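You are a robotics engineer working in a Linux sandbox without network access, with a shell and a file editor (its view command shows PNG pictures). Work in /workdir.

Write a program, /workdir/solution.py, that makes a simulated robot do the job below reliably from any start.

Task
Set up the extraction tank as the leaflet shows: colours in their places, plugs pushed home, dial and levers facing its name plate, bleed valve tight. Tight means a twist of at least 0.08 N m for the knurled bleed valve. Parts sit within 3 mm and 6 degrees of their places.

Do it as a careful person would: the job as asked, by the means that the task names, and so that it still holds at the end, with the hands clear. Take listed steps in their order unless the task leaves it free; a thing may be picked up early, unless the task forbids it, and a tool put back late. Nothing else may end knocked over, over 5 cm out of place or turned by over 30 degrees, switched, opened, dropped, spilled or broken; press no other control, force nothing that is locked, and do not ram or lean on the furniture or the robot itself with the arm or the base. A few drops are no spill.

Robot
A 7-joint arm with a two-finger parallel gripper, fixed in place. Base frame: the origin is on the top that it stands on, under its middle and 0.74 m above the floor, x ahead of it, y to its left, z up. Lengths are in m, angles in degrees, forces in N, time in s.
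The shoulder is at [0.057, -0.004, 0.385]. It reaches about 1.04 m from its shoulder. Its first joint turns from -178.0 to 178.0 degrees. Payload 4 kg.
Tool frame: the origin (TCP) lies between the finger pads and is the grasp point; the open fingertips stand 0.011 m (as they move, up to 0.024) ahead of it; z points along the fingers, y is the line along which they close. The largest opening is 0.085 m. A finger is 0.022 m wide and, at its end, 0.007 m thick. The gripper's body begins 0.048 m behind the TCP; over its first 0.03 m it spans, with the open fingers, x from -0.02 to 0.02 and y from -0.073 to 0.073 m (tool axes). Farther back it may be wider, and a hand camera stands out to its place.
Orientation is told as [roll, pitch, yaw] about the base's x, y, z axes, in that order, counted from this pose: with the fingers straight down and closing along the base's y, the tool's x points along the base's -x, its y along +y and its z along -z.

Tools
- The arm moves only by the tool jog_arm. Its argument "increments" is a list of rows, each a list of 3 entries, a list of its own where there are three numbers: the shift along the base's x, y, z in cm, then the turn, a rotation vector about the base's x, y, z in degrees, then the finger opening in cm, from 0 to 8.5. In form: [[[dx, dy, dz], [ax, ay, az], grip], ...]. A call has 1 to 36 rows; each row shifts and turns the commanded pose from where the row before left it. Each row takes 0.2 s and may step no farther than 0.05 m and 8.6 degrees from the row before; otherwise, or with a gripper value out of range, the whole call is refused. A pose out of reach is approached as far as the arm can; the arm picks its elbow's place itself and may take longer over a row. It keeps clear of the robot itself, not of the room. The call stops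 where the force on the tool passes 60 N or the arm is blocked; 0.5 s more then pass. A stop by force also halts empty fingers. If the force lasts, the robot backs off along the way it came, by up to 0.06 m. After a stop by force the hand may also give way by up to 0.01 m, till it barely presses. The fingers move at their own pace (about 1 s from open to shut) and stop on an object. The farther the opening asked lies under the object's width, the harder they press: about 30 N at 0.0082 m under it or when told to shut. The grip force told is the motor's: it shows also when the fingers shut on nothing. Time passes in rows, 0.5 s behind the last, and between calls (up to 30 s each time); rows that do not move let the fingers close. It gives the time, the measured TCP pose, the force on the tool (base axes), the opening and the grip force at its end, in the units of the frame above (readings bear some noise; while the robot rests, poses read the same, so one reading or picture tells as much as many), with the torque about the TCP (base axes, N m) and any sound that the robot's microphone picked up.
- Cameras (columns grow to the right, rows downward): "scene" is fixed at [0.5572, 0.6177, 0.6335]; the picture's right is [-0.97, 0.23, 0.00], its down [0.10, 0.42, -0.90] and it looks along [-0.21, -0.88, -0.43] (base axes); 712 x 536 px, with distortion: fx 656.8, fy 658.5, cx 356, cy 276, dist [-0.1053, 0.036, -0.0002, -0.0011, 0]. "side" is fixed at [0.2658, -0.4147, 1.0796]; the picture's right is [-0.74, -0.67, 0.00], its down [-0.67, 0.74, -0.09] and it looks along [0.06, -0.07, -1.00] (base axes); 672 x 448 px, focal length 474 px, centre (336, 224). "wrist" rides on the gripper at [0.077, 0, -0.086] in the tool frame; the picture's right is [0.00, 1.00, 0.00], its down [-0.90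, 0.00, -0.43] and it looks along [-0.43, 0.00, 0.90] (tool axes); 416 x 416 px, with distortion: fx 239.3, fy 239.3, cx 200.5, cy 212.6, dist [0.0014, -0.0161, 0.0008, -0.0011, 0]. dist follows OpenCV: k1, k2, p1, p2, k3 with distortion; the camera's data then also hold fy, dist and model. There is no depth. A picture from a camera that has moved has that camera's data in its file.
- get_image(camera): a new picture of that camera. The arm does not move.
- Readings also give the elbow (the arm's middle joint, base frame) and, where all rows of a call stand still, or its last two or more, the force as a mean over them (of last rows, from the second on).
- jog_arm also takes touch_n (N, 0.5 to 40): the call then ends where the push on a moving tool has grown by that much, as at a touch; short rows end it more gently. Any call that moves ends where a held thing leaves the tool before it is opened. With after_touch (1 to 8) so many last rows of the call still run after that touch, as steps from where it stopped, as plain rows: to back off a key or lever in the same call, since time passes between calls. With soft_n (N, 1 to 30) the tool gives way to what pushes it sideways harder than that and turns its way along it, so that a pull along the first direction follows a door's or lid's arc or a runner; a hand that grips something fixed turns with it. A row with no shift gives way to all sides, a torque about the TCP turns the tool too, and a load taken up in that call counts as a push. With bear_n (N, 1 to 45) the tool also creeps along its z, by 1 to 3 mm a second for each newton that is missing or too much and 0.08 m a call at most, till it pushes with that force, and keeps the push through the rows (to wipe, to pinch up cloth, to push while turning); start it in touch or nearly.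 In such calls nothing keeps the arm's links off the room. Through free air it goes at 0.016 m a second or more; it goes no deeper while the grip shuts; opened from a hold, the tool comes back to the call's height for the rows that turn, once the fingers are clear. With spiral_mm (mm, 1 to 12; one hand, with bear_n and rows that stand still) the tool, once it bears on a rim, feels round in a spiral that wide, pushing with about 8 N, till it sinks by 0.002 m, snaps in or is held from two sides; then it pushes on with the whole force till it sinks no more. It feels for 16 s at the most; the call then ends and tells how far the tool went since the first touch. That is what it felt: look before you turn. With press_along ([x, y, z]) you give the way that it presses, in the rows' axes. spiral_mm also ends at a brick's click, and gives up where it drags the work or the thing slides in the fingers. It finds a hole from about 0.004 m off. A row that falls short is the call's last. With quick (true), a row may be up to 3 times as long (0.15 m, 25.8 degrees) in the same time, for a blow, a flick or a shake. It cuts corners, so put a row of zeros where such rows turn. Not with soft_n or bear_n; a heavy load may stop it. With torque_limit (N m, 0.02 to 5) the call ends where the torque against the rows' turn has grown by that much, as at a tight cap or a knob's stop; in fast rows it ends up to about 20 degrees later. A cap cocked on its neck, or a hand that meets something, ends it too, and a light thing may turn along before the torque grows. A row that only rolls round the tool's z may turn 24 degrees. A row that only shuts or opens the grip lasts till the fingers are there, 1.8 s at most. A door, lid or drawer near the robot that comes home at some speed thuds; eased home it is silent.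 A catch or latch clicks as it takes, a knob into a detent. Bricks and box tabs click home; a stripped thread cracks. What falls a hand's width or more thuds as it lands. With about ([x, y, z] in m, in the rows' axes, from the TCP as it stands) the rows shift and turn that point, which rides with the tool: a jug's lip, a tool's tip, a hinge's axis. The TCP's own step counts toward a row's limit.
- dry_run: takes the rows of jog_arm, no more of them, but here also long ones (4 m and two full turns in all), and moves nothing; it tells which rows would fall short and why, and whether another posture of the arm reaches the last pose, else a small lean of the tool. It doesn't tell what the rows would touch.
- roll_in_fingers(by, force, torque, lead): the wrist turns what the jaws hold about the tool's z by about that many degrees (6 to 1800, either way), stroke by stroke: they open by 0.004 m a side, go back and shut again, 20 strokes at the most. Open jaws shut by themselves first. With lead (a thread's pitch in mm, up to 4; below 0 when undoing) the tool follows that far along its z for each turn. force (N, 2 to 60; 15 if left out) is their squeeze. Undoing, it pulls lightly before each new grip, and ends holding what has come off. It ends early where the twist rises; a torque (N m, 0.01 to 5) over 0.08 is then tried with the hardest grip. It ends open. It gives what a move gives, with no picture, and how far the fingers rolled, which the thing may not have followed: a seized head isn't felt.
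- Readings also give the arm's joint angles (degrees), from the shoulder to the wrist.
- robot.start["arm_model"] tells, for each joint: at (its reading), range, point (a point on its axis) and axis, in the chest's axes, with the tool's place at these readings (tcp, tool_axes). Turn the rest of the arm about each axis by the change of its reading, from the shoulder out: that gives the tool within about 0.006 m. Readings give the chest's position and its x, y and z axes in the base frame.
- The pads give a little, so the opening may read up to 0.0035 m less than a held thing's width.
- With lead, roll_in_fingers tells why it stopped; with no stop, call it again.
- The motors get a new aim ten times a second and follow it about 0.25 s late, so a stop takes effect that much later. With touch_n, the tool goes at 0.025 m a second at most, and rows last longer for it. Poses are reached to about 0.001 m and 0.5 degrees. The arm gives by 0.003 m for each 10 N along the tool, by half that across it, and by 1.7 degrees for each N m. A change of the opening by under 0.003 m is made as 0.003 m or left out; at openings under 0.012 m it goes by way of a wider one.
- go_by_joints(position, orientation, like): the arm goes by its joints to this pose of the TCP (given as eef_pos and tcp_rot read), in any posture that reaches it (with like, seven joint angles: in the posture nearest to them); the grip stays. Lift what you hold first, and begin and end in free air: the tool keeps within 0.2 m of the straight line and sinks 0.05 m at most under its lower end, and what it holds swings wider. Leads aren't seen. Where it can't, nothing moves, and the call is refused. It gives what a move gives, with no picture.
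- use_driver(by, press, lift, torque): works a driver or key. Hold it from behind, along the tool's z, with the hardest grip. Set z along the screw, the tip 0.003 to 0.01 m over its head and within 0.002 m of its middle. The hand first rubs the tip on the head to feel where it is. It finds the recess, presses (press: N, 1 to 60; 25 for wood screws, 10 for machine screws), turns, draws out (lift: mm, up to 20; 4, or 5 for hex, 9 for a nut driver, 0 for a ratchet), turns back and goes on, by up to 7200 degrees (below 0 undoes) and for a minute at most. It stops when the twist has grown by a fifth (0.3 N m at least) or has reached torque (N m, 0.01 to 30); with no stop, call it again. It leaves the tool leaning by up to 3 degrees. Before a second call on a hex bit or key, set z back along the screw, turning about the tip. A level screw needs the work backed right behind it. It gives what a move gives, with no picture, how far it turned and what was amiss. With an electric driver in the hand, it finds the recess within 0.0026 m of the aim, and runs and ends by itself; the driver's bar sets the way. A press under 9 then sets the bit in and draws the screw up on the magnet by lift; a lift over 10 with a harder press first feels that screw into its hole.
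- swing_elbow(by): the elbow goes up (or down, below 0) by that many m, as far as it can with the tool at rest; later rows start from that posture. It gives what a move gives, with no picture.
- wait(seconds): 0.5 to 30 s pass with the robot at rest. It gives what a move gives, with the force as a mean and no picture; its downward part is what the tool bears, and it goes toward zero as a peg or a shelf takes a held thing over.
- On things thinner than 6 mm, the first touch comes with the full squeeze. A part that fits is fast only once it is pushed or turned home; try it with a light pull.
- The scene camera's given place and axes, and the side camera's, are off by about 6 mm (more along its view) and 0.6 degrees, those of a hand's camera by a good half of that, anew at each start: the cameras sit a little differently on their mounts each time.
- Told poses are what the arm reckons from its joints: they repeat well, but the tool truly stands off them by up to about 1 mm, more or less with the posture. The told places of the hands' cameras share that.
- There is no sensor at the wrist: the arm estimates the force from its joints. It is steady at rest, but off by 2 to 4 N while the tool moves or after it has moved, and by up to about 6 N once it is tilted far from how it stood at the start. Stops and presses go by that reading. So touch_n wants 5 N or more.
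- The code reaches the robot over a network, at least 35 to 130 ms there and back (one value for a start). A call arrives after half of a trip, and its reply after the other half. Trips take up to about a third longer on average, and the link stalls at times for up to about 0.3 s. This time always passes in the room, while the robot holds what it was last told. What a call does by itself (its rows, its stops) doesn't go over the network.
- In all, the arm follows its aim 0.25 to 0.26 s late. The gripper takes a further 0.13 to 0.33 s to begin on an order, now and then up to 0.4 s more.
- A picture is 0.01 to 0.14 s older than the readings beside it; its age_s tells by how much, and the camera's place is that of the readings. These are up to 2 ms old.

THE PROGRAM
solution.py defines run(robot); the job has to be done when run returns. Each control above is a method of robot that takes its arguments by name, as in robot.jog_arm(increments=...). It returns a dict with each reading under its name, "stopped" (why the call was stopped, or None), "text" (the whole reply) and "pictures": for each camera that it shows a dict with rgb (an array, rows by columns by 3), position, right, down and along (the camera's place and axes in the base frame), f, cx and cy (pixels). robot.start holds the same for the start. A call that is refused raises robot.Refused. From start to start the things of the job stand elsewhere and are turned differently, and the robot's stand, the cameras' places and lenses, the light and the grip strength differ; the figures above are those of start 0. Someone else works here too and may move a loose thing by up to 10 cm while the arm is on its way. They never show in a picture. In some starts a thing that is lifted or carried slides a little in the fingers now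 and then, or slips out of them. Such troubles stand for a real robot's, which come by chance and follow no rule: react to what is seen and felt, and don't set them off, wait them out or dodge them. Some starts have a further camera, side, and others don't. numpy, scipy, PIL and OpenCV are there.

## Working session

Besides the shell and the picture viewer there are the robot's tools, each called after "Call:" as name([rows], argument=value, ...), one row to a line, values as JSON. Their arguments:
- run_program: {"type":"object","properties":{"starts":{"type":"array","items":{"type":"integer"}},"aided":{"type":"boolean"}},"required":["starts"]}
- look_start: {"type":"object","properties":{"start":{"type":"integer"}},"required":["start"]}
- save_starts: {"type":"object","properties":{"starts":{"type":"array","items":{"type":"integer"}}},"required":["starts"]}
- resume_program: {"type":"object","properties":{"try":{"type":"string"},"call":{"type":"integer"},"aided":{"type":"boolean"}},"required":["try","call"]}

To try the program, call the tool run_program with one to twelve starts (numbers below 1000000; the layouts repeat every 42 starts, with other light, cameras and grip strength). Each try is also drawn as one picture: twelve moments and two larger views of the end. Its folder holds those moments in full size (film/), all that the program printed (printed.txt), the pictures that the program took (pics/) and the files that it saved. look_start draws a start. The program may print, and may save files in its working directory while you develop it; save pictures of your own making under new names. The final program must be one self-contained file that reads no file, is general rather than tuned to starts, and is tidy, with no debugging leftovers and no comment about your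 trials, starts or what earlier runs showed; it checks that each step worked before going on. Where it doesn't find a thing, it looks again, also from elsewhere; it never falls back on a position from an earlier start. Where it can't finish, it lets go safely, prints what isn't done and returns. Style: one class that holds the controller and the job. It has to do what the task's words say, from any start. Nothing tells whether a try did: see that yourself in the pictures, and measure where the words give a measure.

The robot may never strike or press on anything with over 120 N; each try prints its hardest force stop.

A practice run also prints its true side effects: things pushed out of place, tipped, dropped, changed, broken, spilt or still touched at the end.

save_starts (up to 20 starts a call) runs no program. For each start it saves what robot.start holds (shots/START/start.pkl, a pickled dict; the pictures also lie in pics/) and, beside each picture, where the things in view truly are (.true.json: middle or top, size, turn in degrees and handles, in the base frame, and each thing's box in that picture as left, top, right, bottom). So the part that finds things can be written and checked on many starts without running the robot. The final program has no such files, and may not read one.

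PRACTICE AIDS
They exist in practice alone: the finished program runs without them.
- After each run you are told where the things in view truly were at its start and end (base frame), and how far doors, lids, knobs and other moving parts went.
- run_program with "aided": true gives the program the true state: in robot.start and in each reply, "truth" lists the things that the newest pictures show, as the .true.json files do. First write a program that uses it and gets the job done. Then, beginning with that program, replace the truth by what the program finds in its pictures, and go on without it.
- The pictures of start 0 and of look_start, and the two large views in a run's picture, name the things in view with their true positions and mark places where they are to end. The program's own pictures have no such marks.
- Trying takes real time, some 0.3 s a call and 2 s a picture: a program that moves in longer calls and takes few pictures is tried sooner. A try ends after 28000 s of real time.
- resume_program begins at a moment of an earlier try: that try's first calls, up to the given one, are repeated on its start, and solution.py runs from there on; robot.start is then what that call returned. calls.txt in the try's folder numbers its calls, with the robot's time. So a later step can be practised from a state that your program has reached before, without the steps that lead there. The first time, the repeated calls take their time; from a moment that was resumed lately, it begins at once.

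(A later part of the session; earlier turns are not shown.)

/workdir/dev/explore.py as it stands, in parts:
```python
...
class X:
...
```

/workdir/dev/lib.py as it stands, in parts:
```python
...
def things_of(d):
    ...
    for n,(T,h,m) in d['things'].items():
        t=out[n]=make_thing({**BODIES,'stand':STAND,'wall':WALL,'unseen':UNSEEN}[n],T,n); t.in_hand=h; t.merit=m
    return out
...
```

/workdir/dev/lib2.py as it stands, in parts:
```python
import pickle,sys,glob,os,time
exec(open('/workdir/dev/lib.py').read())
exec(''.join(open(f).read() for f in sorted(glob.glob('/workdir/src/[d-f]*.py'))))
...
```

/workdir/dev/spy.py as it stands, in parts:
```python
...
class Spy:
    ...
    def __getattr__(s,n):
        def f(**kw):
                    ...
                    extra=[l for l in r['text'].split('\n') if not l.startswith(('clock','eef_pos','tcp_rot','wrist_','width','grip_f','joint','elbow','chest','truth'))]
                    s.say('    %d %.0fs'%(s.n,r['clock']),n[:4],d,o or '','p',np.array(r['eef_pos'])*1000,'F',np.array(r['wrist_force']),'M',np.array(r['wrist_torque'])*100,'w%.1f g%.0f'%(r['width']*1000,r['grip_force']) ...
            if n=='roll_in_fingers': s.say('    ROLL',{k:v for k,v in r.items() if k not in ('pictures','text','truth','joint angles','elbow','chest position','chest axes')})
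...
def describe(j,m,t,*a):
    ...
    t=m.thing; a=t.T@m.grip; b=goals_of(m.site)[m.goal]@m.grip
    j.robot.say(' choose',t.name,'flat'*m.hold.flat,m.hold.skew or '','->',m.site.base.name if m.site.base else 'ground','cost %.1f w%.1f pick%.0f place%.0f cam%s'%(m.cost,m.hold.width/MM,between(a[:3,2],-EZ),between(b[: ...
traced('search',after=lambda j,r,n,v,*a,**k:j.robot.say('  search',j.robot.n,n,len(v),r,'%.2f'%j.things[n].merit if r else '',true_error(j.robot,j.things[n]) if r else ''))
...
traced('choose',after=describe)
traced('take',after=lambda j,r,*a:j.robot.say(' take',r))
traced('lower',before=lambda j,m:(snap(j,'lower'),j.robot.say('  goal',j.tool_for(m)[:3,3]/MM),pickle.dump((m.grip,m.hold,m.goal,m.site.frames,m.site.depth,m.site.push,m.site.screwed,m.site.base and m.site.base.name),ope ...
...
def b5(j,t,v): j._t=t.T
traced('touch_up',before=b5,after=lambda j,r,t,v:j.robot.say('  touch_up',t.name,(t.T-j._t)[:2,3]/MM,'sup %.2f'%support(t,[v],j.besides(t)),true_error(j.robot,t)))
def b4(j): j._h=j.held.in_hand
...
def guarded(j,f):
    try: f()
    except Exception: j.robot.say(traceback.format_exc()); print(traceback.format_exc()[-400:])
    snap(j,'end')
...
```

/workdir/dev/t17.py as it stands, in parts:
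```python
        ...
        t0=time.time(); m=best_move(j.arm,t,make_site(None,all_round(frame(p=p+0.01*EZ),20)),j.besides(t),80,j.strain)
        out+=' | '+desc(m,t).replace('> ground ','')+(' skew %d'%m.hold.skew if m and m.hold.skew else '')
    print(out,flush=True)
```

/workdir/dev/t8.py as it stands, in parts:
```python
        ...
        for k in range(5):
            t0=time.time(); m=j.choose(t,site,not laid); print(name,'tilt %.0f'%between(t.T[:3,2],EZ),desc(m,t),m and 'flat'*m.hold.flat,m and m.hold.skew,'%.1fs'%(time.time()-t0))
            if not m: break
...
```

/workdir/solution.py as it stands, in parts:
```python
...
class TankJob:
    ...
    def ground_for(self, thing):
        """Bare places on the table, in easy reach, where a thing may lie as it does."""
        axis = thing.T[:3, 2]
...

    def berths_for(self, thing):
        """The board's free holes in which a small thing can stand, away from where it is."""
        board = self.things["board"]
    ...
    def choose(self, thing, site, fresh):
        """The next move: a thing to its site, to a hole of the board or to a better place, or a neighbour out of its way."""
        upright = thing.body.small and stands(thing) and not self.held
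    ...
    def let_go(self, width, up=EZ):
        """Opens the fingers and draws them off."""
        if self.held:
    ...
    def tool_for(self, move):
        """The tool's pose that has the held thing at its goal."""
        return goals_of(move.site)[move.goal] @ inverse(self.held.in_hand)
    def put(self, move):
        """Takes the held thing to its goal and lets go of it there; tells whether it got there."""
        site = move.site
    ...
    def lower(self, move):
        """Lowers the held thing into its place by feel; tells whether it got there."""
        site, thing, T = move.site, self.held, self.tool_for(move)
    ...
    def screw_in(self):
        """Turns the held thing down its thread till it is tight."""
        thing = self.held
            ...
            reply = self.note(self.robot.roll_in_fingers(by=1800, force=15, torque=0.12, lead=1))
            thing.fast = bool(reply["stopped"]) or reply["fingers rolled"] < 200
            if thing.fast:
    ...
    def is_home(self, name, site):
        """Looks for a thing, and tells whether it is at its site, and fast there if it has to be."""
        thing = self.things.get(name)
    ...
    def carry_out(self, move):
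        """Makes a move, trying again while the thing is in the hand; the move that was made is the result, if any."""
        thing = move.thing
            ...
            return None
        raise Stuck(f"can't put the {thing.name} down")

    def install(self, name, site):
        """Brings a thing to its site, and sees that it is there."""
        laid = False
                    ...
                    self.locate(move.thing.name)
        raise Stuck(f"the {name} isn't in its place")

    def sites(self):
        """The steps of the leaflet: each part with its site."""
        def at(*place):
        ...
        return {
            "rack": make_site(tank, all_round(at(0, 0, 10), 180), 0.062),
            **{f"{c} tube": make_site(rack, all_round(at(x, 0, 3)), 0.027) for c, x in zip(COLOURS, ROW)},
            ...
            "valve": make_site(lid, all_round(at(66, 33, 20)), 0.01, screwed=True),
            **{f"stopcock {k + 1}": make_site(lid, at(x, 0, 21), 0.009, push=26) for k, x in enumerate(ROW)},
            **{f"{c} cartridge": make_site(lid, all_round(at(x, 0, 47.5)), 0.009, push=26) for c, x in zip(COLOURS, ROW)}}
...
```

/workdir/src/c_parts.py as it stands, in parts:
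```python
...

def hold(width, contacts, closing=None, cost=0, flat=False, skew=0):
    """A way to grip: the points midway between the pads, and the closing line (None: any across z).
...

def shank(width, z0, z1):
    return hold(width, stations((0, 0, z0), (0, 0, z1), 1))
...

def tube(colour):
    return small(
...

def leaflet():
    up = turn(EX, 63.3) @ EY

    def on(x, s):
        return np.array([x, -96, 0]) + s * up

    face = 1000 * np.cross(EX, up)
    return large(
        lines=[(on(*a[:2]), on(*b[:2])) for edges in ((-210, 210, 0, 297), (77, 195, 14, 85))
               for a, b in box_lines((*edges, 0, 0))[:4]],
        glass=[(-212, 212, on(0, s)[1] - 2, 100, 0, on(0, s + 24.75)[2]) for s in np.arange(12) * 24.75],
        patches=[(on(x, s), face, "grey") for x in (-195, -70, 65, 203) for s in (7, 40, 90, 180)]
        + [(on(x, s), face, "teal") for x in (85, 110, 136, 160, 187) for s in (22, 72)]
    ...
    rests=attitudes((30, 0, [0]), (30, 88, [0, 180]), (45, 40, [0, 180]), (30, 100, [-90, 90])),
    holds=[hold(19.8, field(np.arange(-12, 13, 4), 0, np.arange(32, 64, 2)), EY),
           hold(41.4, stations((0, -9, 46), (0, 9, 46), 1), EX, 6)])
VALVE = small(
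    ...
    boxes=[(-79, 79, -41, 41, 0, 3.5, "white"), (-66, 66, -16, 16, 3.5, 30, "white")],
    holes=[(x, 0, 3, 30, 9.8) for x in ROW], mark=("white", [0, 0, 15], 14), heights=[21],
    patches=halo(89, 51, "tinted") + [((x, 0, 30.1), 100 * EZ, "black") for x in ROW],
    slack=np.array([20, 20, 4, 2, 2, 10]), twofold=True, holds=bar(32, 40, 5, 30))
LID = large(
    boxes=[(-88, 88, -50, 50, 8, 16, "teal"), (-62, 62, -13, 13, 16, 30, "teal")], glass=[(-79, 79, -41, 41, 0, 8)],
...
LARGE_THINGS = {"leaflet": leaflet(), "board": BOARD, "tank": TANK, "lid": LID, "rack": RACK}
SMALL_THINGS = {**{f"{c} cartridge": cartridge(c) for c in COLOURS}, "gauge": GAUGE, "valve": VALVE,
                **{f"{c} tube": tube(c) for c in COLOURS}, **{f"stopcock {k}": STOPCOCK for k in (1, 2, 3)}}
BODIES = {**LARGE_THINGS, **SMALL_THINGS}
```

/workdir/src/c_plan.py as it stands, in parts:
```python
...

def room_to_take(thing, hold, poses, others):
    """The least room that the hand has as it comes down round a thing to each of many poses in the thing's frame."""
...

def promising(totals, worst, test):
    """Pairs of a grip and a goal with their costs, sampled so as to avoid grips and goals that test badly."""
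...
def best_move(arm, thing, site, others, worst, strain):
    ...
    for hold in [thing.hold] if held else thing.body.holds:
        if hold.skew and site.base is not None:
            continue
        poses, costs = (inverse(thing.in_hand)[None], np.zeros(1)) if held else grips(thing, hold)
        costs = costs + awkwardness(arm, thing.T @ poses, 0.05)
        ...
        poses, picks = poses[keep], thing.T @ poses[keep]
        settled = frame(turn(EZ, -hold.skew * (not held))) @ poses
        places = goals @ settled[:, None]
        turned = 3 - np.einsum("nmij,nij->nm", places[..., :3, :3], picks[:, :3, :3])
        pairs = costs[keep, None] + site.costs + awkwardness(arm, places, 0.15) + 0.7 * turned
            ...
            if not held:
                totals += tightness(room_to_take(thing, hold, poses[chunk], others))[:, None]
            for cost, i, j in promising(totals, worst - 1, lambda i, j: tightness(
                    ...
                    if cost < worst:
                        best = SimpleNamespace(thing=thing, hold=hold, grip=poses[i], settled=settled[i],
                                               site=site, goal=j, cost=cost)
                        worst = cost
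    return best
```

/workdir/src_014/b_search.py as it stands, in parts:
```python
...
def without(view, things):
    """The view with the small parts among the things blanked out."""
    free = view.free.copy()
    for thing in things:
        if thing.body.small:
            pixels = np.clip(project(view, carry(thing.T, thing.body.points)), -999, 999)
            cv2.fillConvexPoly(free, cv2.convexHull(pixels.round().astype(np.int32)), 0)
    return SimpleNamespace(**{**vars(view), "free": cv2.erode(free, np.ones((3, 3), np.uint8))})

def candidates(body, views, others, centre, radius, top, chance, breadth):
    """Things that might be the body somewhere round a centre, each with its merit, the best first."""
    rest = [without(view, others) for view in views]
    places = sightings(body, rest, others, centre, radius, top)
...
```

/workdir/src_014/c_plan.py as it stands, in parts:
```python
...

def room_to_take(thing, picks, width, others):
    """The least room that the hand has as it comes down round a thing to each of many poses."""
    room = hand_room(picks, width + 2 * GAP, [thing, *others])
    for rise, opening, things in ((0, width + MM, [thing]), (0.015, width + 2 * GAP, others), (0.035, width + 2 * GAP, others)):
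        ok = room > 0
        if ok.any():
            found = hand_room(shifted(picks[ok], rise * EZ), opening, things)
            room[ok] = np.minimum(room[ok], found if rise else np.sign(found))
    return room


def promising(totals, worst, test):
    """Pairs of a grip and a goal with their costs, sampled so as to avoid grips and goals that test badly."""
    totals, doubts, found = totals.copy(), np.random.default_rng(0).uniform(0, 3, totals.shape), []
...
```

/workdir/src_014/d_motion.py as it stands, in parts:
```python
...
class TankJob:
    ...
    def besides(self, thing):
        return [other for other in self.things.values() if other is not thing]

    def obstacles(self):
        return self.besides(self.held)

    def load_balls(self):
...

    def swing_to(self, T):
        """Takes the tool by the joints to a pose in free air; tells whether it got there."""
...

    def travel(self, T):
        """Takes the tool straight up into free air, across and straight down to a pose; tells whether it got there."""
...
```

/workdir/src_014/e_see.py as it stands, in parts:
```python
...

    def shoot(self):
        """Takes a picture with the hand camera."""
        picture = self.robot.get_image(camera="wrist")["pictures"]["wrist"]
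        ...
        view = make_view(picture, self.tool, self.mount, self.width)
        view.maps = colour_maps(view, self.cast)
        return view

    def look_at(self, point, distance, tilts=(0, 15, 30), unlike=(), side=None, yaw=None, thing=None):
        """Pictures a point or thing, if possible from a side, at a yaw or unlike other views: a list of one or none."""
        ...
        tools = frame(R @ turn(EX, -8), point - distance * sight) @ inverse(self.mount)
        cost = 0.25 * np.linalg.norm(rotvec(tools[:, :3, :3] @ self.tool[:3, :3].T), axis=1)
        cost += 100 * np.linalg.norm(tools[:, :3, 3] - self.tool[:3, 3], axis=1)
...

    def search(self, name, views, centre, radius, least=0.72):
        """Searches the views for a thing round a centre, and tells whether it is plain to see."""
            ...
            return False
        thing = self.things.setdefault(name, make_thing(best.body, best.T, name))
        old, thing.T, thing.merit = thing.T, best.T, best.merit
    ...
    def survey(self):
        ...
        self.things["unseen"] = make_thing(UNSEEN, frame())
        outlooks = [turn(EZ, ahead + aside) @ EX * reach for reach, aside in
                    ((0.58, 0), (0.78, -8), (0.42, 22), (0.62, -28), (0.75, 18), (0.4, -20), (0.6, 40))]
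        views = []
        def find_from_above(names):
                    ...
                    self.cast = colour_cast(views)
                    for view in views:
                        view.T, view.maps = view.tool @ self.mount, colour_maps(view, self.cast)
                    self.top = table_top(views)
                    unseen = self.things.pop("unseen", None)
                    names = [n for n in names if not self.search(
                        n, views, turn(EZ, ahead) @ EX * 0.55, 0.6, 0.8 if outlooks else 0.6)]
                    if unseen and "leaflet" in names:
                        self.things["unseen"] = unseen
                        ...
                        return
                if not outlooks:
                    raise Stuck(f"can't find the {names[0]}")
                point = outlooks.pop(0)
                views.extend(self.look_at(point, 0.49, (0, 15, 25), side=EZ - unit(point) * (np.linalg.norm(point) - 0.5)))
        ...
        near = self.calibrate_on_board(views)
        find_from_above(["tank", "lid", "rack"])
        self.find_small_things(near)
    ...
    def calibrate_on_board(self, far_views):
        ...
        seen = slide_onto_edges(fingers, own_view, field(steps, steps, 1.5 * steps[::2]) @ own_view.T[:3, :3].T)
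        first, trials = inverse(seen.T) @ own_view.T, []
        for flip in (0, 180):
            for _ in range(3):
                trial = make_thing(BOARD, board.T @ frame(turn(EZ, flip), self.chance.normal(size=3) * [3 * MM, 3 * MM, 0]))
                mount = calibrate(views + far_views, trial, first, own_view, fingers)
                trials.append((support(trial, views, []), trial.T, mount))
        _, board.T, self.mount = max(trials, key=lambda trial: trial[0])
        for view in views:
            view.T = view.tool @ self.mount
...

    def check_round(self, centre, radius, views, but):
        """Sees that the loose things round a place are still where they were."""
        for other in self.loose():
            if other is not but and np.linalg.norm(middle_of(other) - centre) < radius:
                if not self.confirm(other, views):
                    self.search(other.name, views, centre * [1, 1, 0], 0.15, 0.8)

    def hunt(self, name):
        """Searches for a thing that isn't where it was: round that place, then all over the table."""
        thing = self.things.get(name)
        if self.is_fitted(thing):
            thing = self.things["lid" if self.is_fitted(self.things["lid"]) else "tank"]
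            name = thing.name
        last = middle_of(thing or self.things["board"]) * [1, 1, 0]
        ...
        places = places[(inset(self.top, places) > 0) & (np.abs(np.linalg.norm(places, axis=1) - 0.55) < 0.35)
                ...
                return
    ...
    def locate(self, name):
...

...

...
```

```bash
cd /workdir && cat > dev/t21.py <<'E'
exec(open('/workdir/dev/lib2.py').read())
for run in sys.argv[1:]:
    C=calls(run); far=[shot(run,n,CAMERA) for n in C[:3]]; views=[shot(run,n,CAMERA) for n in C[3:9]]
    board=views[0].things['board']; tr=[t for t in views[1].truth if t['name']=='cartridge board'][0]['centre']; chance=np.random.default_rng(0)
    own_view = SimpleNamespace(**vars(views[0]))
    own_view.image, own_view.free = np.median([v.image for v in views + far], 0), np.ones_like(own_view.free)
    fingers, steps = make_thing(FINGERS, own_view.tool), np.arange(-10, 10, 0.6) * MM
    seen = slide_onto_edges(fingers, own_view, field(steps, steps, 1.5 * steps[::2]) @ own_view.T[:3, :3].T)
    first = inverse(seen.T) @ own_view.T
    print(run,'first',(inverse(CAMERA)@first)[:3,3]/MM,'sup %.2f'%support(seen,[own_view],[]),'board',(board.T[:2,3]-tr[:2])/MM)
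    for flip in (0,180):
        for _ in range(3):
            t0=time.time()
            trial = make_thing(BOARD, board.T @ frame(turn(EZ, flip), chance.normal(size=3) * [3 * MM, 3 * MM, 0]))
            mount = calibrate(views + far, trial, first, own_view, fingers)
            print('  ',flip,'%.2f %.2f'%(support(trial, views, []),support(fingers,[own_view],[])),((inverse(CAMERA)@mount)[:3,3]/MM).round(1),((trial.T[:2,3]-tr[:2])/MM).round(1),'%.1fs'%(time.time()-t0))
E
OMP_NUM_THREADS=1 python dev/t21.py 014_start5 014_start7 014_start2
```

```text
014_start5 first [-2.5366  5.3457  6.5089] sup 0.87 board [-12.3797  -0.3788]
   0 0.24 0.80 [-2.9  4.9  7.1] [-8.5  0.2] 0.3s
   0 0.27 0.82 [-2.9  4.7  7. ] [-7.7  0.6] 0.3s
   0 0.18 0.83 [-3.8  5.6  6.3] [-16.1   0.7] 0.3s
   180 0.36 0.88 [-2.4  4.7  6.7] [-3.6 -2. ] 0.3s
   180 0.35 0.88 [-2.5  4.5  6.8] [-4.5 -2.8] 0.3s
   180 0.32 0.87 [-2.7  4.4  7. ] [-4.8 -1.4] 0.3s
014_start7 first [ 1.1352 -1.4077 -6.9829] sup 0.89 board [ 4.9057 -3.136 ]
   0 0.67 0.89 [ 1.  -1.4 -7.2] [0.  0.2] 0.3s
   0 0.67 0.89 [ 1.  -1.4 -7.2] [0.  0.2] 0.3s
   0 0.67 0.89 [ 1.  -1.4 -7.2] [0.  0.2] 0.3s
   180 0.18 0.86 [ 1.3 -1.5 -7.6] [ 7.1 -7.9] 0.3s
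   180 0.19 0.88 [ 0.8 -1.  -7.7] [ 8.  -9.5] 0.3s
   180 0.30 0.88 [ 0.7 -1.  -7.6] [ 0.  -1.6] 0.3s
014_start2 first [ 5.0616 -1.7107  2.9405] sup 0.82 board [ 3.6582 -2.8297]
   0 0.59 0.86 [ 4.5 -1.4  2.6] [0.8 0.5] 0.2s
   0 0.59 0.86 [ 4.5 -1.4  2.6] [0.8 0.5] 0.3s
   0 0.58 0.86 [ 4.5 -1.4  2.5] [0.7 0.5] 0.2s
   180 0.28 0.85 [ 4.8 -1.3  2.7] [ 1.5 -1.4] 0.2s
   180 0.15 0.83 [ 5.  -2.   2.8] [ 8.9 -1. ] 0.3s
   180 0.30 0.86 [ 4.7 -1.1  2.4] [ 0.9 -1.8] 0.2s
```

```bash
cd /workdir && python - <<'E'
def sub(p,*pairs):
    s=open(p).read()
    for a,b in pairs:
        assert s.count(a)==1,(p,a,s.count(a))
        s=s.replace(a,b)
    open(p,'w').write(s)
def between_(p,a,b,new):
    s=open(p).read(); i=s.index(a); k=s.index(b,i); open(p,'w').write(s[:i]+new+s[k:])
p='src/c_parts.py'
between_(p,"def hold(","def shank(",'''def hold(width, contacts, closing=None, cost=0, flat=False):
    """A way to grip: the points midway between the pads, and the closing line (None: any across z).

    A flat hold is for a part that lies on the table.
    """
    return SimpleNamespace(width=width * MM, contacts=np.array(contacts, float) * MM, closing=closing, cost=cost, flat=flat)


def bar(width, length, z0, z1):
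    return hold(width, field(np.arange(-length, length + 1, 4), 0, np.arange(z0, z1, 1.5)), EY)


''')
sub(p,("holds=bar(32, 40, 5, 30))","holds=[bar(32, 40, 5, 30)])"),("    slack=np.array([20, 20, 4, 2, 2, 10]),\n    holds=bar(26, 32, 17, 30))","    slack=np.array([20, 20, 4, 2, 2, 10]), holds=[bar(26, 32, 17, 30)])"),
("        glass=[(-212, 212, on(0, s)[1] - 2, 100, 0, on(0, s + 24.75)[2]) for s in np.arange(12) * 24.75],\n",""),
("    up = turn(EX, 63.3) @ EY\n\n    def on(x, s):\n        return np.array([x, -96, 0]) + s * up\n\n    face = 1000 * np.cross(EX, up)\n","    def on(x, s):\n        return SHEET[:3, 3] / MM + SHEET[:3, :3] @ [x, s, 0]\n\n    face = 1000 * SHEET[:3, 2]\n"),
("def leaflet():","SHEET = frame(turn(EX, 63.3), [0, -0.096, 0])\n\n\ndef leaflet():"),
("WALL = ","EASEL = large(glass=[(-212, 212, 0, 299, -150, 1)], lines=rim_lines(1, 1, -50), patches=[((0, 0, 0), EZ, \"grey\")])\nWALL = "),
("""    holds=[hold(19.8, field(np.arange(-12, 13, 4), 0, np.arange(32, 64, 2)), EY),
           hold(41.4, stations((0, -9, 46), (0, 9, 46), 1), EX, 6)])""","""    holds=[hold(19.8, field(np.arange(-12, 13, 4), 0, np.arange(32, 64, 2)), EY)]
    + [hold(41.4, stations((0, -9, 46), (0, 9, 46), 1), turn(EY, roll) @ EX, 6 + abs(roll) / 4) for roll in (0, -25, 25, -50, 50)])"""),
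("def tube(colour):","""def tumbled(body):
    \"\"\"A large body as it is searched for after a fall: at any height, and tipped.\"\"\"
    rests = attitudes((20, 0, [0]), *[(30, tip, [0, 90, 180, 270]) for tip in (20, 45)])
    return SimpleNamespace(**{**vars(body), "rests": rests, "heights": np.arange(20, 115, 15),
                              "slack": np.array([12, 12, 12, 12, 12, 12])})


def tube(colour):"""))
p='src/c_plan.py'
between_(p,"def room_to_take","def promising",'''def room_to_take(thing, picks, width, others):
    """The least room that the hand has as it comes down round a thing to each of many poses."""
    opening = width + 2 * GAP
    room = hand_room(picks, opening, [thing, *others])
    for rise, opening, things in ((0, width + MM, [thing]), (0.015, opening, others), (0.035, opening, others)):
        ok = room > 0
        if ok.any():
            found = hand_room(shifted(picks[ok], rise * EZ), opening, things)
            room[ok] = np.minimum(room[ok], found if rise else np.sign(found))
    return room


''')
sub(p,("room_to_take(thing, hold, poses[chunk], others)","room_to_take(thing, picks[chunk], hold.width, others)"),
("        if hold.skew and site.base is not None:\n            continue\n",""),
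("        settled = frame(turn(EZ, -hold.skew * (not held))) @ poses\n        places = goals @ settled[:, None]\n","        places = goals @ poses[:, None]\n"),
("""                        best = SimpleNamespace(thing=thing, hold=hold, grip=poses[i], settled=settled[i],
                                               site=site, goal=j, cost=cost)
""","""                        best = SimpleNamespace(thing=thing, hold=hold, grip=poses[i], site=site, goal=j, cost=cost)
"""))
s=open(p).read().rstrip('\n')+'''


def best_shove(arm, thing, others, strain):
    """How to turn a bar that lies across the arm's way by one of its ends: the shut fingers' pose and their stroke."""
    hold, best, worst = thing.body.holds[0], None, 900
    holds = grips(thing, hold)[0]
    holds = holds[between(holds[:, :3, 2], -EZ) < 41]
    tilt, bearing, yaw = field(np.arange(0, 61, 10), [-20, 0, 20], [-20, 0, 20, 160, 180, 200]).T
    ahead = heading(thing.T[:3, 3] - arm.shoulder)
    R = turn(EZ, ahead + bearing) @ turn(EY, -tilt) @ turn(EZ, yaw) @ DOWN
    tips = carry(frame(R), hand_blocks(0)[:2].reshape(-1, 3))
    lowest = tips[np.arange(len(R)), tips[..., 2].argmin(1)]
    for end, side, angle in field([-1, 1], [-1, 1], [12, 25]):
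        pivot = frame(p=[-end * 0.038, 0, 0])
        moved = thing.T @ pivot @ frame(turn(EZ, -end * side * angle)) @ inverse(pivot)
        stroke = -side * (0.088 * np.tan(np.radians(angle)) + 0.02) * thing.T[:3, 1]
        starts = frame(R, spot(thing.T, [end * 0.048, side * (hold.width / 2 + 0.02), 0.021]) - lowest)
        room = np.minimum(hand_room(starts, 0, [thing, *others]), hand_room(shifted(starts, stroke), 0, others))
        costs = tightness(room) + np.maximum(awkwardness(arm, starts, 0.2), awkwardness(arm, shifted(starts, stroke), 0.2))
        costs += 500 * stretch(arm, moved @ holds).min() - 3000 * min(
            clearance(placed(body_balls(thing.body), moved[None]), others, False)[0], 0)
        for k in np.argsort(costs)[:6]:
            cost = costs[k] + strain(starts[k])
            if cost < worst:
                best, worst = (starts[k], stroke), cost
    return best
'''
open(p,'w').write(s)
p='src/b_search.py'
sub(p,('''    """The view with the small parts among the things blanked out."""
    free = view.free.copy()
    for thing in things:
        if thing.body.small:
            pixels = np.clip(project(view, carry(thing.T, thing.body.points)), -999, 999)
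            cv2.fillConvexPoly(free, cv2.convexHull(pixels.round().astype(np.int32)), 0)
''','''    """The view with the things blanked out."""
    free = view.free.copy()
    for thing in things:
        pixels = np.clip(project(view, carry(thing.T, thing.body.points)), -999, 999)
        cv2.fillConvexPoly(free, cv2.convexHull(pixels.round().astype(np.int32)), 0)
'''),("rest = [without(view, others) for view in views]","rest = [without(view, [other for other in others if other.body.small]) for view in views]"))
E
cat > dev/edit.py <<'E'
def sub(p,*pairs):
    s=open(p).read()
    for a,b in pairs:
        assert s.count(a)==1,(p,a,s.count(a))
        s=s.replace(a,b)
    open(p,'w').write(s)
def span(p,a,b,new):
    s=open(p).read(); i=s.index(a); k=s.index(b,i) if b else len(s); open(p,'w').write(s[:i]+new+s[k:])
E
python - <<'E'
exec(open('/workdir/dev/lib2.py').read())
b=hand_blocks(0)[:2].reshape(-1,3)/MM; print(b.round(1)[:8]); print(finger_reach(0))
E
```

```text
[[-11.   -0.   24.2]
 [-11.   -7.   24.2]
 [-11.   -7.5  17.2]
 [-11.   -0.   17.2]
 [ 11.   -0.   24.2]
 [ 11.   -7.   24.2]
 [ 11.   -7.5  17.2]
 [ 11.   -0.   17.2]]
0.02423635208501674
```

```bash
cd /workdir && python - <<'E'
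exec(open('dev/edit.py').read())
p='src/c_parts.py'
span(p,"SHEET = ","ROW = ",'''def leaflet():
    """The sheet, in a frame that leans back with it, and the room behind it."""
    lean = turn(EX, 63.3)
    return large(
        lines=[line for edges in ((-210, 210, 0, 297), (77, 195, 14, 85)) for line in box_lines((*edges, 0, 0))[:4]],
        glass=[(-212, 212, 0, 299, -150, 0.5)], rests=attitudes((20, 63.3, [0])),
        patches=[((x, y, 0), 1000 * EZ, "grey") for x in (-195, -70, 65, 203) for y in (7, 40, 90, 180)]
        + [((x, y, 0), 1000 * EZ, "teal") for x in (85, 110, 136, 160, 187) for y in (22, 72)]
        + [([x, -15, 0] @ lean, 1000 * EZ @ lean, "table") for x in np.linspace(-200, 200, 15)],
        mark=("teal", [136, 50, 0], 20), heights=[45])


''')
span(p,"EASEL = ","WALL = ","")
sub(p,("all_round(at","all_round(at") ) if False else None
sub(p,("holes=[(x, 0, 3, 30, 9.8) for x in ROW]","holes=[(x, 0, 4, 30, 9.8) for x in ROW]"))
sub('dev/lib.py',("        t=out[n]=make_thing(","        if n=='leaflet' and T[2,2]>0.9: T=T@frame(turn(EX,63.3),[0,-0.096,0])\n        t=out[n]=make_thing("))

p='src/d_motion.py'
sub(p,("        return [other for other in self.things.values() if other is not thing]\n\n    def obstacles(self):\n        return self.besides(self.held)\n",
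"        return [other for other in self.things.values() if other is not thing and other is not self.held]\n\n    def obstacles(self):\n        return self.besides(None)\n"))
span(p,"    def swing_to(","    def travel(",'''    def swing_leg(self, T, joints):
        """Goes by the joints to a pose; where the robot won't, the tool is led along the same way."""
        angles = Rotation.from_matrix(T[:3, :3] @ DOWN).as_euler("xyz", degrees=True)
        try:
            reply = self.robot.go_by_joints(position=list(T[:3, 3]), orientation=list(angles), like=list(joints))
            self.aim = T
            self.note(reply)
        except self.robot.Refused:
            path = np.linspace(self.joints, joints, int(np.abs(joints - self.joints).max() / 12) + 2)
            all(not self.line(pose)["stopped"] for pose in [*forward(self.arm, path)[2][1:-1], T])
        return not self.reply["stopped"] and gap(self.tool, T)[0] < 0.01

    def swing_to(self, T):
        """Takes the tool to a pose in free air; tells whether it got there."""
        ends, costs = self.good_postures(T)
        routes = (self.route(end) for end in ends[np.argsort(costs + 0.15 * np.abs(ends - self.joints).max(1))[:4]])
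        stops = next(filter(None, routes), None)
        return bool(stops) and all(map(self.swing_leg, [*forward(self.arm, np.array(stops))[2][:-1], T], stops))

''')
s=open(p).read().rstrip('\n')+'''

    def aloft(self, T):
        """The pose, raised till the hand and its load are well above the whole assembly."""
        top = max(carry(member.T, member.body.corners)[:, 2].max() for member in self.assembly)
        balls = placed(self.load_balls(), T[None])[0]
        return pulled_in(self.arm, shifted(T, max(top + FREE + MM - np.min(balls[:, 2] - balls[:, 3]), 0) * EZ))

'''
open(p,'w').write(s)

p='src/e_see.py'
span(p,"    def look_at(","        cost = 0.25 *",'''    def outlooks(self, tilts):
        """Turns of the camera to choose from, and the line along which each is to see its target.

        A load is kept level, and the target is seen past it.
        """
        if self.held:
            yaw, aside, _ = field(np.arange(0, 360, 30), [-0.62, 0.62], 0).T
            R = turn(EZ, yaw) @ self.tool[:3, :3] @ self.mount[:3, :3]
            return R, unit(R[:, :, 2] + aside[:, None] / (1 + self.held.body.small) * R[:, :, 0] - 0.25 * R[:, :, 1])
        tilt, bearing, spin = field(tilts, np.arange(0, 360, 30), np.arange(0, 360, 30)).T
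        R = (turn(EZ, bearing) @ turn(EY, 180 - tilt) @ turn(EZ, spin))[(tilt > 0) | (bearing == 0)]
        return R @ turn(EX, -8), R[:, :, 2]

    def look_at(self, point, distance, tilts=(0, 15, 30), unlike=(), side=None, yaw=None, thing=None):
        """Pictures a point or thing, if possible from a side, at a yaw or unlike other views: a list of one or none."""
        R, sight = self.outlooks(tilts)
        tools = frame(R, point - (distance + 0.08 * bool(self.held)) * sight) @ inverse(self.mount)
''')
sub(p,('''    def shoot(self):
        """Takes a picture with the hand camera."""''','''    def shoot(self, whole=False):
        """Takes a picture with the hand camera; the load is blanked out unless the whole is asked for."""'''),
("        view.maps = colour_maps(view, self.cast)\n        return view\n","        view.maps = colour_maps(view, self.cast)\n        return view if whole or not self.held else without(view, [self.held])\n"),
("        view, thing = self.shoot(), self.held\n","        view, thing = self.shoot(True), self.held\n"),
("        thing.T, thing.in_hand, thing.hung = best, inverse(self.tool) @ best, downs[1]\n        return view\n","        thing.T, thing.in_hand, thing.hung = best, inverse(self.tool) @ best, downs[1]\n        return without(view, [thing])\n"),
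("""Pictures the held thing and finds how it lies in the fingers; the view is the result.""","""Pictures the held thing and finds how it lies in the fingers; the view past it is the result."""),
("        outlooks = [turn(EZ, ahead + aside)","        targets = [turn(EZ, ahead + aside)"),
("                    ((0.58, 0), (0.78, -8)","                   ((0.58, 0), (0.78, -8)"),
("0.8 if outlooks else 0.6","0.8 if targets else 0.6"),("if not outlooks:","if not targets:"),("outlooks.pop(0)","targets.pop(0)"),
('find_from_above(["tank", "lid", "rack"])','find_from_above(["leaflet", "tank", "lid", "rack"])'),
('''                    if unseen and "leaflet" in names:''','''                    if unseen and "leaflet" not in self.things:'''),
('(carry(inverse(self.things["leaflet"].T), places)[:, 1] < -0.1)','(carry(inverse(self.things["leaflet"].T), places)[:, 2] > 0)'),
)
span(p,"        first, trials = inverse(seen.T)","        for view in views:\n            view.T = view.tool @ self.mount\n        return views",'''        first, trials = inverse(seen.T) @ own_view.T, []
        while len(trials) < 6 or len(trials) < 60 and max(trial[0] for trial in trials) < 0.5:
            off = self.chance.normal(size=3) * [MM, MM, 0] * min(3 + len(trials) / 2, 10)
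            trial = make_thing(BOARD, board.T @ frame(turn(EZ, 180 * len(trials)), off))
            mount = calibrate(views + far_views, trial, first, own_view, fingers)
            trials.append((support(trial, views, []), trial.T, mount))
        _, board.T, self.mount = max(trials, key=lambda trial: trial[0])
''')
span(p,"    def search(","        thing = self.things.setdefault",'''    def search(self, name, views, centre, radius, least=0.72, fallen=False):
        """Searches the views for a thing round a centre, and tells whether it is plain to see."""
        thing, body = self.things.get(name), BODIES[name]
        others = [other for other in self.besides(thing) if not (self.is_fitted(thing) and self.is_fitted(other))]
        found = []
        for breadth in (5, 16) if views else ():
            found += candidates(tumbled(body) if fallen else body, views, others, centre, radius, self.top, self.chance, breadth)[:1]
            if not found or not 0.4 < found[0].merit < 1:
                break
        best = max(found, key=lambda t: t.merit, default=None)
        if best is None or best.merit < least:
            return False
''')
sub(p,("make_thing(best.body, best.T, name))","make_thing(body, best.T, name))"))
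span(p,"    def check_round(","    def hunt(",'''    def check_round(self, centre, radius, views, but):
        """Sees that the things round a place are still where they were."""
        for other in self.besides(but):
            if other.name not in BODIES or self.is_fitted(other) and (other.body is not TANK or self.is_fitted(but)):
                continue
            if other.body.small and np.linalg.norm(middle_of(other) - centre) < radius:
                if not self.confirm(other, views):
                    self.search(other.name, views, centre * [1, 1, 0], 0.15, 0.8)
            elif not other.body.small and distance_to(other.body, spot(inverse(other.T), centre)) < radius / 2:
                if not self.touch_up(other, views):
                    self.search(other.name, views, middle_of(other) * [1, 1, 0], 0.13, 0.9)

''')
span(p,"            if self.search(name, views, centre + level","                self.check_round(centre, 0.13",'''            found = self.search(name, views, centre + level * EZ, 0.22)
            if name in ("lid", "rack") and not self.is_fitted(thing):
                found |= self.search(name, views, centre, 0.15, thing.merit + 0.05 if found else 0.72, fallen=True)
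            if found:
''')
span(p,"    def touch_up(",None,'''    def touch_up(self, thing, views):
        """Corrects a standing thing's place by the little that its visible edges tell; tells whether it is there."""
        old, others = thing.T, self.besides(thing)
        fit(thing, views, others, [0.5, 0.5, 0.001, 0.001, 0.001, 0.2], (3, 2, 2))
        there = support(thing, views, others) > 0.27
        thing.T = thing.T if there else old
        self.follow(thing, old)
        return there

''')
E
cat > src/f_job.py <<'E'
    # ------------------------------------------------------------ choosing moves

    def ground_for(self, thing):
        """Bare places on the table, in easy reach, where a thing may lie as it does."""
        axis, body = thing.T[:3, 2], thing.body
        rest = from_rotvec(swing(axis, axis * [1, 1, 0] if body.small else EZ)) @ thing.T[:3, :3]
        points = (body.points[::max(1, len(body.points) // 80)] - body.middle) @ rest.T
        steps = np.arange(-0.7, 0.71, 0.02)
        places = field(steps, steps, 0.5 * MM + (-points[:, 2].min() if body.small else body.middle[2]))
        places = places[(np.abs(np.linalg.norm(places, axis=1) - 0.53) < 0.15) & (bare_round(self.top, places) > 0.04)]
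        poses = frame(turn(EZ, np.arange(0, 360, 20)), places[:, None]).reshape(-1, 4, 4)
        spare = bare_round(self.top, carry(poses, points)).min(1)
        poses, spare = poses[spare > 0.01], spare[spare > 0.01]
        spare = np.minimum(spare, clearance(placed(np.c_[points, 0 * points[:, 0]], poses), self.besides(thing), False))
        costs = 30 * np.linalg.norm(poses[:, :3, 3] - middle_of(thing), axis=1) + 500 * np.maximum(0.03 - spare, 0)
        best = spread_out(np.c_[poses[:, :2, 3], 0.1 * poses[:, :2, 0]], -costs - 999 * (spare < 0.01), 0.03, 80)
        poses, costs = poses[best] @ frame(rest, -rest @ body.middle), costs[best]
        for k, T in enumerate(poses):
            length = T[:3, 2 if body.small else 0]
            picks = frame(axes(-EZ - length * body.small, np.array([length, -length])), spot(T, body.middle) + 0.01 * EZ)
            room = clearance(placed(hand_balls(0.05), picks), self.besides(thing), False)
            costs[k] += min(min(2 * self.strain(pick) + 1000 * max(0.02 - r, 0), 30) for pick, r in zip(picks, room))
        return make_site(None, poses, costs=costs - costs.min(initial=999))

    def berths_for(self, thing):
        """The board's free holes in which a small thing can stand, away from where it is."""
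        board = self.things["board"]
        taken = [other.T[:3, 3] for other in self.loose() if stands(other)]
        holes = [h for radius in thing.body.berths for h in holes_for(board, radius * MM)
                 if all(np.linalg.norm((place - spot(board.T, h[:3, 3]))[:2]) > 0.008 for place in taken)]
        return make_site(board, shifted(all_round(holes, 20), 4 * MM * EZ), (thing.body.berth_depth - 4) * MM) if holes else None

    def choose(self, thing, site, fresh):
        """The next move: a thing to its site, to a hole of the board or to a better place, or a neighbour out of its way."""
        upright = thing.body.small and stands(thing) and not self.held
        berths = self.berths_for(thing) if thing.body.small and not (upright and site) else None
        ground = self.ground_for(thing) if self.held or fresh and not upright else None
        easy, hard = ((site, 30), (berths, 42), (ground, 45)), ((site, 60), (berths, 80), (ground, 80), (site, 90))

        def first(options, others):
            moves = (place and best_move(self.arm, thing, place, others, worst, self.strain) for place, worst in options)
            return next(filter(None, moves), None)

        others = self.besides(thing)
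        move = first(easy, others)
        if move or self.held or not site:
            return move or first(hard, others)
        near = sorted((t for t in self.loose() if t is not thing and t.name not in self.set_aside and apart(t, thing) < 0.03),
                      key=lambda t: apart(t, thing))
        for options in (easy, hard):
            move = options is hard and first(hard, others)
            if move:
                return move
            for group in [[t] for t in near] + [near] * (len(near) > 1):
                if first(options, [other for other in others if not any(other is t for t in group)]):
                    move = next(filter(None, (self.choose(t, None, True) for t in group)), None)
                    if move:
                        return move
        return None

    # ------------------------------------------------------------ taking and placing

    def come_over(self, T, up=EZ):
        """Takes the open hand to a little above a pose; tells whether it got there."""
        aboves = shifted(T, np.array([0.05, 0.065, 0.08, 0.1, 0.12])[:, None] * up)
        clear = hand_room(aboves, WIDE, self.obstacles()) > 0.012
        if clear.any() and self.travel(aboves[clear][0]):
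            return True
        self.dead_ends.append(T)
        return False

    def shove(self, thing):
        """Turns a large thing that no grip reaches with the shut fingers; tells whether there was a way."""
        shove = best_shove(self.arm, thing, self.besides(thing), self.strain)
        if shove and self.come_over(shove[0]) and self.touch_up(thing, [self.shoot()]):
            start, stroke = shove
            self.set_opening(0)
            self.line(shifted(start, 0.015 * EZ))
            if not self.line(start, 2.5 * MM, touch_n=10)["stopped"]:
                self.line(shifted(start, stroke), 4 * MM, touch_n=20)
            self.line(shifted(self.aim, 0.05 * EZ - 0.1 * stroke))
            self.set_opening(WIDE)
        return bool(shove)

    def grasp(self, move):
        """Shuts the fingers on a thing, and tells whether they have it."""
        thing, hold = move.thing, move.hold
        up = thing.T[:3, 2] if stands(thing) else EZ
        if not self.come_over(thing.T @ move.grip, up):
            return False
        before, view = middle_of(thing), self.shoot()
        there = merit(thing, [view], self.besides(thing)) > 0.5 * thing.merit and self.confirm(thing, self.close_views + [view])
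        if not there or np.linalg.norm(middle_of(thing) - before) > (3 if thing.body.small else 6) * MM:
            return False
        pick = thing.T @ move.grip
        if hold.flat:
            pick = frame(axes(pick[:3, 2], np.cross(pick[:3, 1] * [1, 1, 0], pick[:3, 2])), pick[:3, 3] - 3 * MM * EZ)
        pick = shifted(above_table(pick, hold.width), -hold.flat * MM * EZ)
        self.set_opening(hold.width + 2 * GAP)
        self.line(shifted(pick, 0.015 * up))
        self.line(pick, 2.5 * MM, touch_n=10)
        arrived = gap(self.tool, pick)[0] < 3.5 * MM
        if arrived:
            self.set_opening(hold.width - 0.009)
        if not (arrived and -4 * MM < self.width - hold.width < 2 * MM):
            self.dead_ends.append(pick)
            self.let_go(hold.width, up)
            return False
        self.held, thing.hold, thing.hung = thing, hold, -self.tool[2, :3]
        thing.in_hand = inverse(self.tool) @ thing.T
        thing.in_hand[1] = inverse(move.grip)[1]
        thing.in_hand[:3, :3] = Rotation.from_matrix(thing.in_hand[:3, :3]).as_matrix()
        return True

    def lift(self):
        """Draws the held thing off its place, and sees how it lies in the fingers."""
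        up = self.held.T[:3, 2] if stands(self.held) else EZ
        self.line(shifted(self.aim, 0.012 * up), 3 * MM)
        self.line(shifted(self.aim, 0.023 * up))
        self.check_load()

    def let_go(self, width, up=EZ):
        """Opens the fingers and draws them off."""
        if self.held:
            self.held.in_hand, self.held = None, None
        self.set_opening(max(width, self.width) + 2 * GAP - MM)
        self.line(shifted(self.aim, 0.01 * up), 5 * MM)
        self.line(shifted(self.aim, 0.04 * up))
        self.set_opening(WIDE)

    def tool_for(self, move):
        """The tool's pose that has the held thing at its goal."""
        return goals_of(move.site)[move.goal] @ inverse(self.held.in_hand)

    def base_in_place(self, move):
        """Carries the load high over the assembly to where its base shows, and tells whether that is still there."""
        self.line(self.aloft(self.aim))
        above = self.aloft(self.tool_for(move))
        if not self.held.body.small:
            above = min((shifted(above, aside * above[:3, 1] + 0.02 * EZ) for aside in (-0.09, 0.09)), key=self.strain)
        return self.travel(above) and self.touch_up(move.site.base, [self.shoot()])

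    def put(self, move):
        """Takes the held thing to its goal and lets go of it there; tells whether it got there."""
        site = move.site
        if self.is_fitted(site.base) and not self.base_in_place(move):
            return False
        if not self.travel(shifted(self.tool_for(move), (site.depth + 0.02) * EZ)):
            self.dead_ends.append(self.tool_for(move))
            return False
        view, hover = self.check_load(), self.aim
        if site.base and self.held.body.small and not self.touch_up(site.base, [view]):
            return False
        if self.lower(move):
            self.let_go(move.hold.width)
            return True
        self.line(shifted(self.aim, (hover[2, 3] - self.aim[2, 3]) * EZ), 5 * MM)
        self.check_load()
        return False

    def lower(self, move):
        """Lowers the held thing into its place by feel; tells whether it got there."""
        site, thing, T = move.site, self.held, self.tool_for(move)

        def short():
            return self.tool[2, 3] - T[2, 3]

        self.line(shifted(T, (site.depth + 0.016) * EZ), 0.01)
        self.line(shifted(T, -2 * MM * EZ), 2 * MM, touch_n=8)
        if site.base is None:
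            if short() > 3 * MM:
                self.line(shifted(T, -2 * MM * EZ), 2 * MM, touch_n=8)
            return True
        if site.screwed:
            return self.screw_in()
        entered = np.clip(site.depth / 2, 3 * MM, 13 * MM)
        if short() > entered and not thing.fast:
            self.press(site.push or 10, spiral_mm=3)
        if site.push and short() < entered and not thing.fast:
            self.line(shifted(self.aim, -0.014 * EZ), MM, touch_n=32)
        self.line(shifted(self.aim, max(self.reply["wrist_force"][2] - 4, 0) * 0.25 * MM * EZ))
        return thing.fast if site.push else short() < entered

    def screw_in(self):
        """Turns the held thing down its thread till it is tight."""
        thing = self.held
        thing.in_hand, self.held = None, None
        for _ in range(5):
            self.aim = None
            reply = self.note(self.robot.roll_in_fingers(by=1800, force=15, torque=0.12, lead=1))
            thing.fast = bool(reply["stopped"]) or reply["fingers rolled"] < 200
            if thing.fast:
                break
        return True

    def carry_out(self, move):
        """Makes a move, trying again while the thing is in the hand; the move that was made is the result, if any."""
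        thing = move.thing
        try:
            if not self.grasp(move):
                return None
            self.lift()
            for misses in range(6):
                if self.put(move):
                    return move
                if move.site.base is not None:
                    self.locate(move.site.base.name)
                move = self.choose(thing, move.site if misses < 2 and move.site.base else None, False)
                if move is None:
                    break
        except Slipped:
            self.let_go(thing.hold.width)
            self.hunt(thing.name)
            return None
        raise Stuck(f"can't put the {thing.name} down")

    # ------------------------------------------------------------ the steps

    def sits_at(self, thing, site):
        """Whether the close views show a thing at a site, about as well as anywhere else."""
        goals, others = goals_of(site), self.besides(thing)
        goal = goals[np.argmax(goals[:, :3, 0] @ thing.T[:3, 0])]
        trial = make_thing(thing.body, goal)
        fit(trial, self.close_views, others, [0.1, 0.1, 0.1, 0.1, 0.1, 3], (2, 2))
        score = merit(trial, self.close_views, others)
        if score > max(thing.merit - 0.12, 0.55):
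            thing.T, thing.merit = trial.T, score
        turned = max(between(goal[:3, k], thing.T[:3, k]) for k in ([2] if thing.body.round else [0, 2]))
        return thing.merit > 0.55 and np.linalg.norm(spot(goal, thing.body.middle) - middle_of(thing)) < 3 * MM and turned < 5

    def is_home(self, name, site):
        """Looks for a thing, and tells whether it is at its site, and fast there if it has to be."""
        for _ in range(3):
            thing = self.things.get(name)
            seen = thing and self.look_closely(thing)
            if thing and np.linalg.norm(middle_of(thing) - spot(goals_of(site)[0], thing.body.middle)) < 0.03:
                self.touch_up(site.base, self.close_views)
                if self.sits_at(thing, site) or thing.fast:
                    return thing.fast or not (site.push or site.screwed)
            if seen:
                return False
            self.hunt(name)
        raise Stuck(f"can't make out the {name}")

    def install(self, name, site):
        """Brings a thing to its site, and sees that it is there."""
        laid = False
        self.set_aside = []
        for _ in range(12):
            if self.is_home(name, site):
                return
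            thing = self.things[name]
            move = self.choose(thing, site, not laid) or laid and self.choose(thing, site, True)
            if not move:
                if thing.body.small or not self.shove(thing):
                    break
                self.hunt(name)
            elif move.thing is thing:
                move = self.carry_out(move)
                laid = move.site.base is None if move else laid
            else:
                self.set_aside.append(move.thing.name)
                move = self.choose(self.locate(move.thing.name), None, True)
                if move and self.carry_out(move):
                    self.locate(move.thing.name)
        raise Stuck(f"the {name} isn't in its place")

    def sites(self):
        """The steps of the leaflet: each part with its site."""
        def at(*place):
            return frame(p=np.array(place) * MM)

        tank, rack, lid = (self.things[name] for name in ("tank", "rack", "lid"))
        return {
            "rack": make_site(tank, all_round(at(0, 0, 10), 180), 0.062),
            **{f"{c} tube": make_site(rack, all_round(at(x, 0, 4)), 0.026) for c, x in zip(COLOURS, ROW)},
            "lid": make_site(tank, at(0, 0, 65), 0.008),
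            "gauge": make_site(lid, at(-66, 33, 19.7), 0.0105, push=26),
            "valve": make_site(lid, all_round(at(66, 33, 20)), 0.01, screwed=True),
            **{f"stopcock {k + 1}": make_site(lid, at(x, 0, 21), 0.009, push=26) for k, x in enumerate(ROW)},
            **{f"{c} cartridge": make_site(lid, all_round(at(x, 0, 47.5)), 0.009, push=26) for c, x in zip(COLOURS, ROW)}}

    def assemble(self):
        tank = self.things["tank"]
        for name, site in self.sites().items():
            if self.is_fitted(self.things.get(name)):
                continue
            self.install(name, site)
            thing = self.things[name]
            self.assembly.append(thing)
            if thing.body.small:
                thing.T = goals_of(site)[0]
            else:
                yaw = heading(thing.T[:3, 0]) + 180 * (thing.T[:3, 0] @ tank.T[:3, 0] < 0)
                thing.T = frame(turn(EZ, yaw), [*thing.T[:2, 3], goals_of(site)[0, 2, 3]])

    def work(self):
        self.survey()
        self.assemble()
E
python - <<'E'
exec(open('/workdir/dev/edit.py').read())
p='/workdir/dev/spy.py'
sub(p,("m.hold.skew or '',",""),
("traced('take',after=lambda j,r,*a:j.robot.say(' take',r))","traced('grasp',after=lambda j,r,*a:j.robot.say(' take',r))\ntraced('shove',before=lambda j,t:snap(j,'shove'),after=lambda j,r,*a:j.robot.say(' shove',r))\ntraced('sits_at',after=lambda j,r,t,s:j.robot.say(' sits_at',t.name,r,'%.2f'%t.merit,true_error(j.robot,t),'yaw off %.1f'%wrap(heading(t.T[:3,0])-heading(goals_of(s)[0,:3,0]))))"),
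("support(t,[v],j.besides(t))","support(t,v,j.besides(t))"),
("j.robot.say(traceback.format_exc()); print(traceback.format_exc()[-400:])","j.robot.say(traceback.format_exc()); print(traceback.format_exc().strip().split('\\n')[-1][-100:])"))
sub('/workdir/dev/t8.py',("m and m.hold.skew,",""))
sub('/workdir/dev/t17.py',("+(' skew %d'%m.hold.skew if m and m.hold.skew else '')","""
        for _ in range(3):
            if m: break
            s=best_shove(j.arm,t,j.besides(t),j.strain)
            if not s: out+=' NO SHOVE'; break
            tip=spot(inverse(t.T)@s[0],[0,0,.024]); st=s[1]@t.T[:3,:3]; end,side=np.sign(tip[0]),-np.sign(st[1]); ang=25 if abs(st[1])>0.05 else 12
            pv=frame(p=[-end*.038,0,0]); t.T=t.T@pv@frame(turn(EZ,-end*side*ang))@inverse(pv)
            m=best_move(j.arm,t,make_site(None,all_round(frame(p=p+0.01*EZ),20)),j.besides(t),80,j.strain)
            out+=' shove(%s %d tilt %.0f gap %.0f)'%('in' if s[1]@t.T[:3,3]<0 else 'out',ang,between(s[0][:3,2],-EZ),clearance(placed(body_balls(t.body),t.T[None]),j.besides(t),False)[0]/MM)+(' %.1f pick%.0f'%(m.cost,between((t.T@m.grip)[:3,2],-EZ)) if m else '')"""))
E
dev/mk.sh; OMP_NUM_THREADS=1 python dev/t17.py 1 4 14 15 17 18 19 22 26 29 31 34 38 | sed 's/place[0-9]* //g; s/w[0-9][0-9.]* //g; s/tip \[[^]]*\]//g'
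```

```text
1 | rack cost 12.7 pick40 cam-  | none shove(in 25 tilt 30 gap 12) 25.1 pick30
4 | none shove(in 25 tilt 30 gap 30) 10.8 pick30 | lid cost 11.3 pick20 cam+ 
14 | none shove(in 25 tilt 20 gap 29) 8.0 pick20 | lid cost 6.2 pick10 cam+ 
15 | rack cost 6.1 pick15 cam-  | none shove(in 25 tilt 20 gap 4) 6.7 pick10
17 | none shove(in 25 tilt 50 gap 30) 17.5 pick50 | lid cost 17.7 pick25 cam- 
18 | rack cost 10.0 pick30 cam-  | none shove(in 25 tilt 40 gap 9) shove(in 25 tilt 30 gap 12) 20.2 pick25
19 | rack cost 18.4 pick45 cam+  | lid cost 16.3 pick25 cam- 
22 | none shove(in 25 tilt 40 gap 30) shove(in 25 tilt 30 gap 30) 8.6 pick25 | lid cost 5.6 pick10 cam+ 
26 | none shove(in 25 tilt 50 gap 20) shove(in 25 tilt 40 gap 29) 12.7 pick40 | lid cost 12.9 pick20 cam+ 
29 | none shove(in 25 tilt 50 gap 30) 20.2 pick45 | lid cost 7.7 pick15 cam+ 
31 | none shove(in 25 tilt 50 gap 30) 18.5 pick50 | lid cost 14.5 pick20 cam- 
34 | none shove(in 25 tilt 30 gap 29) 10.7 pick30 | lid cost 6.5 pick15 cam+ 
38 | none shove(in 25 tilt 40 gap 30) shove(in 25 tilt 30 gap 30) 11.1 pick30 | lid cost 6.5 pick15 cam- 
```

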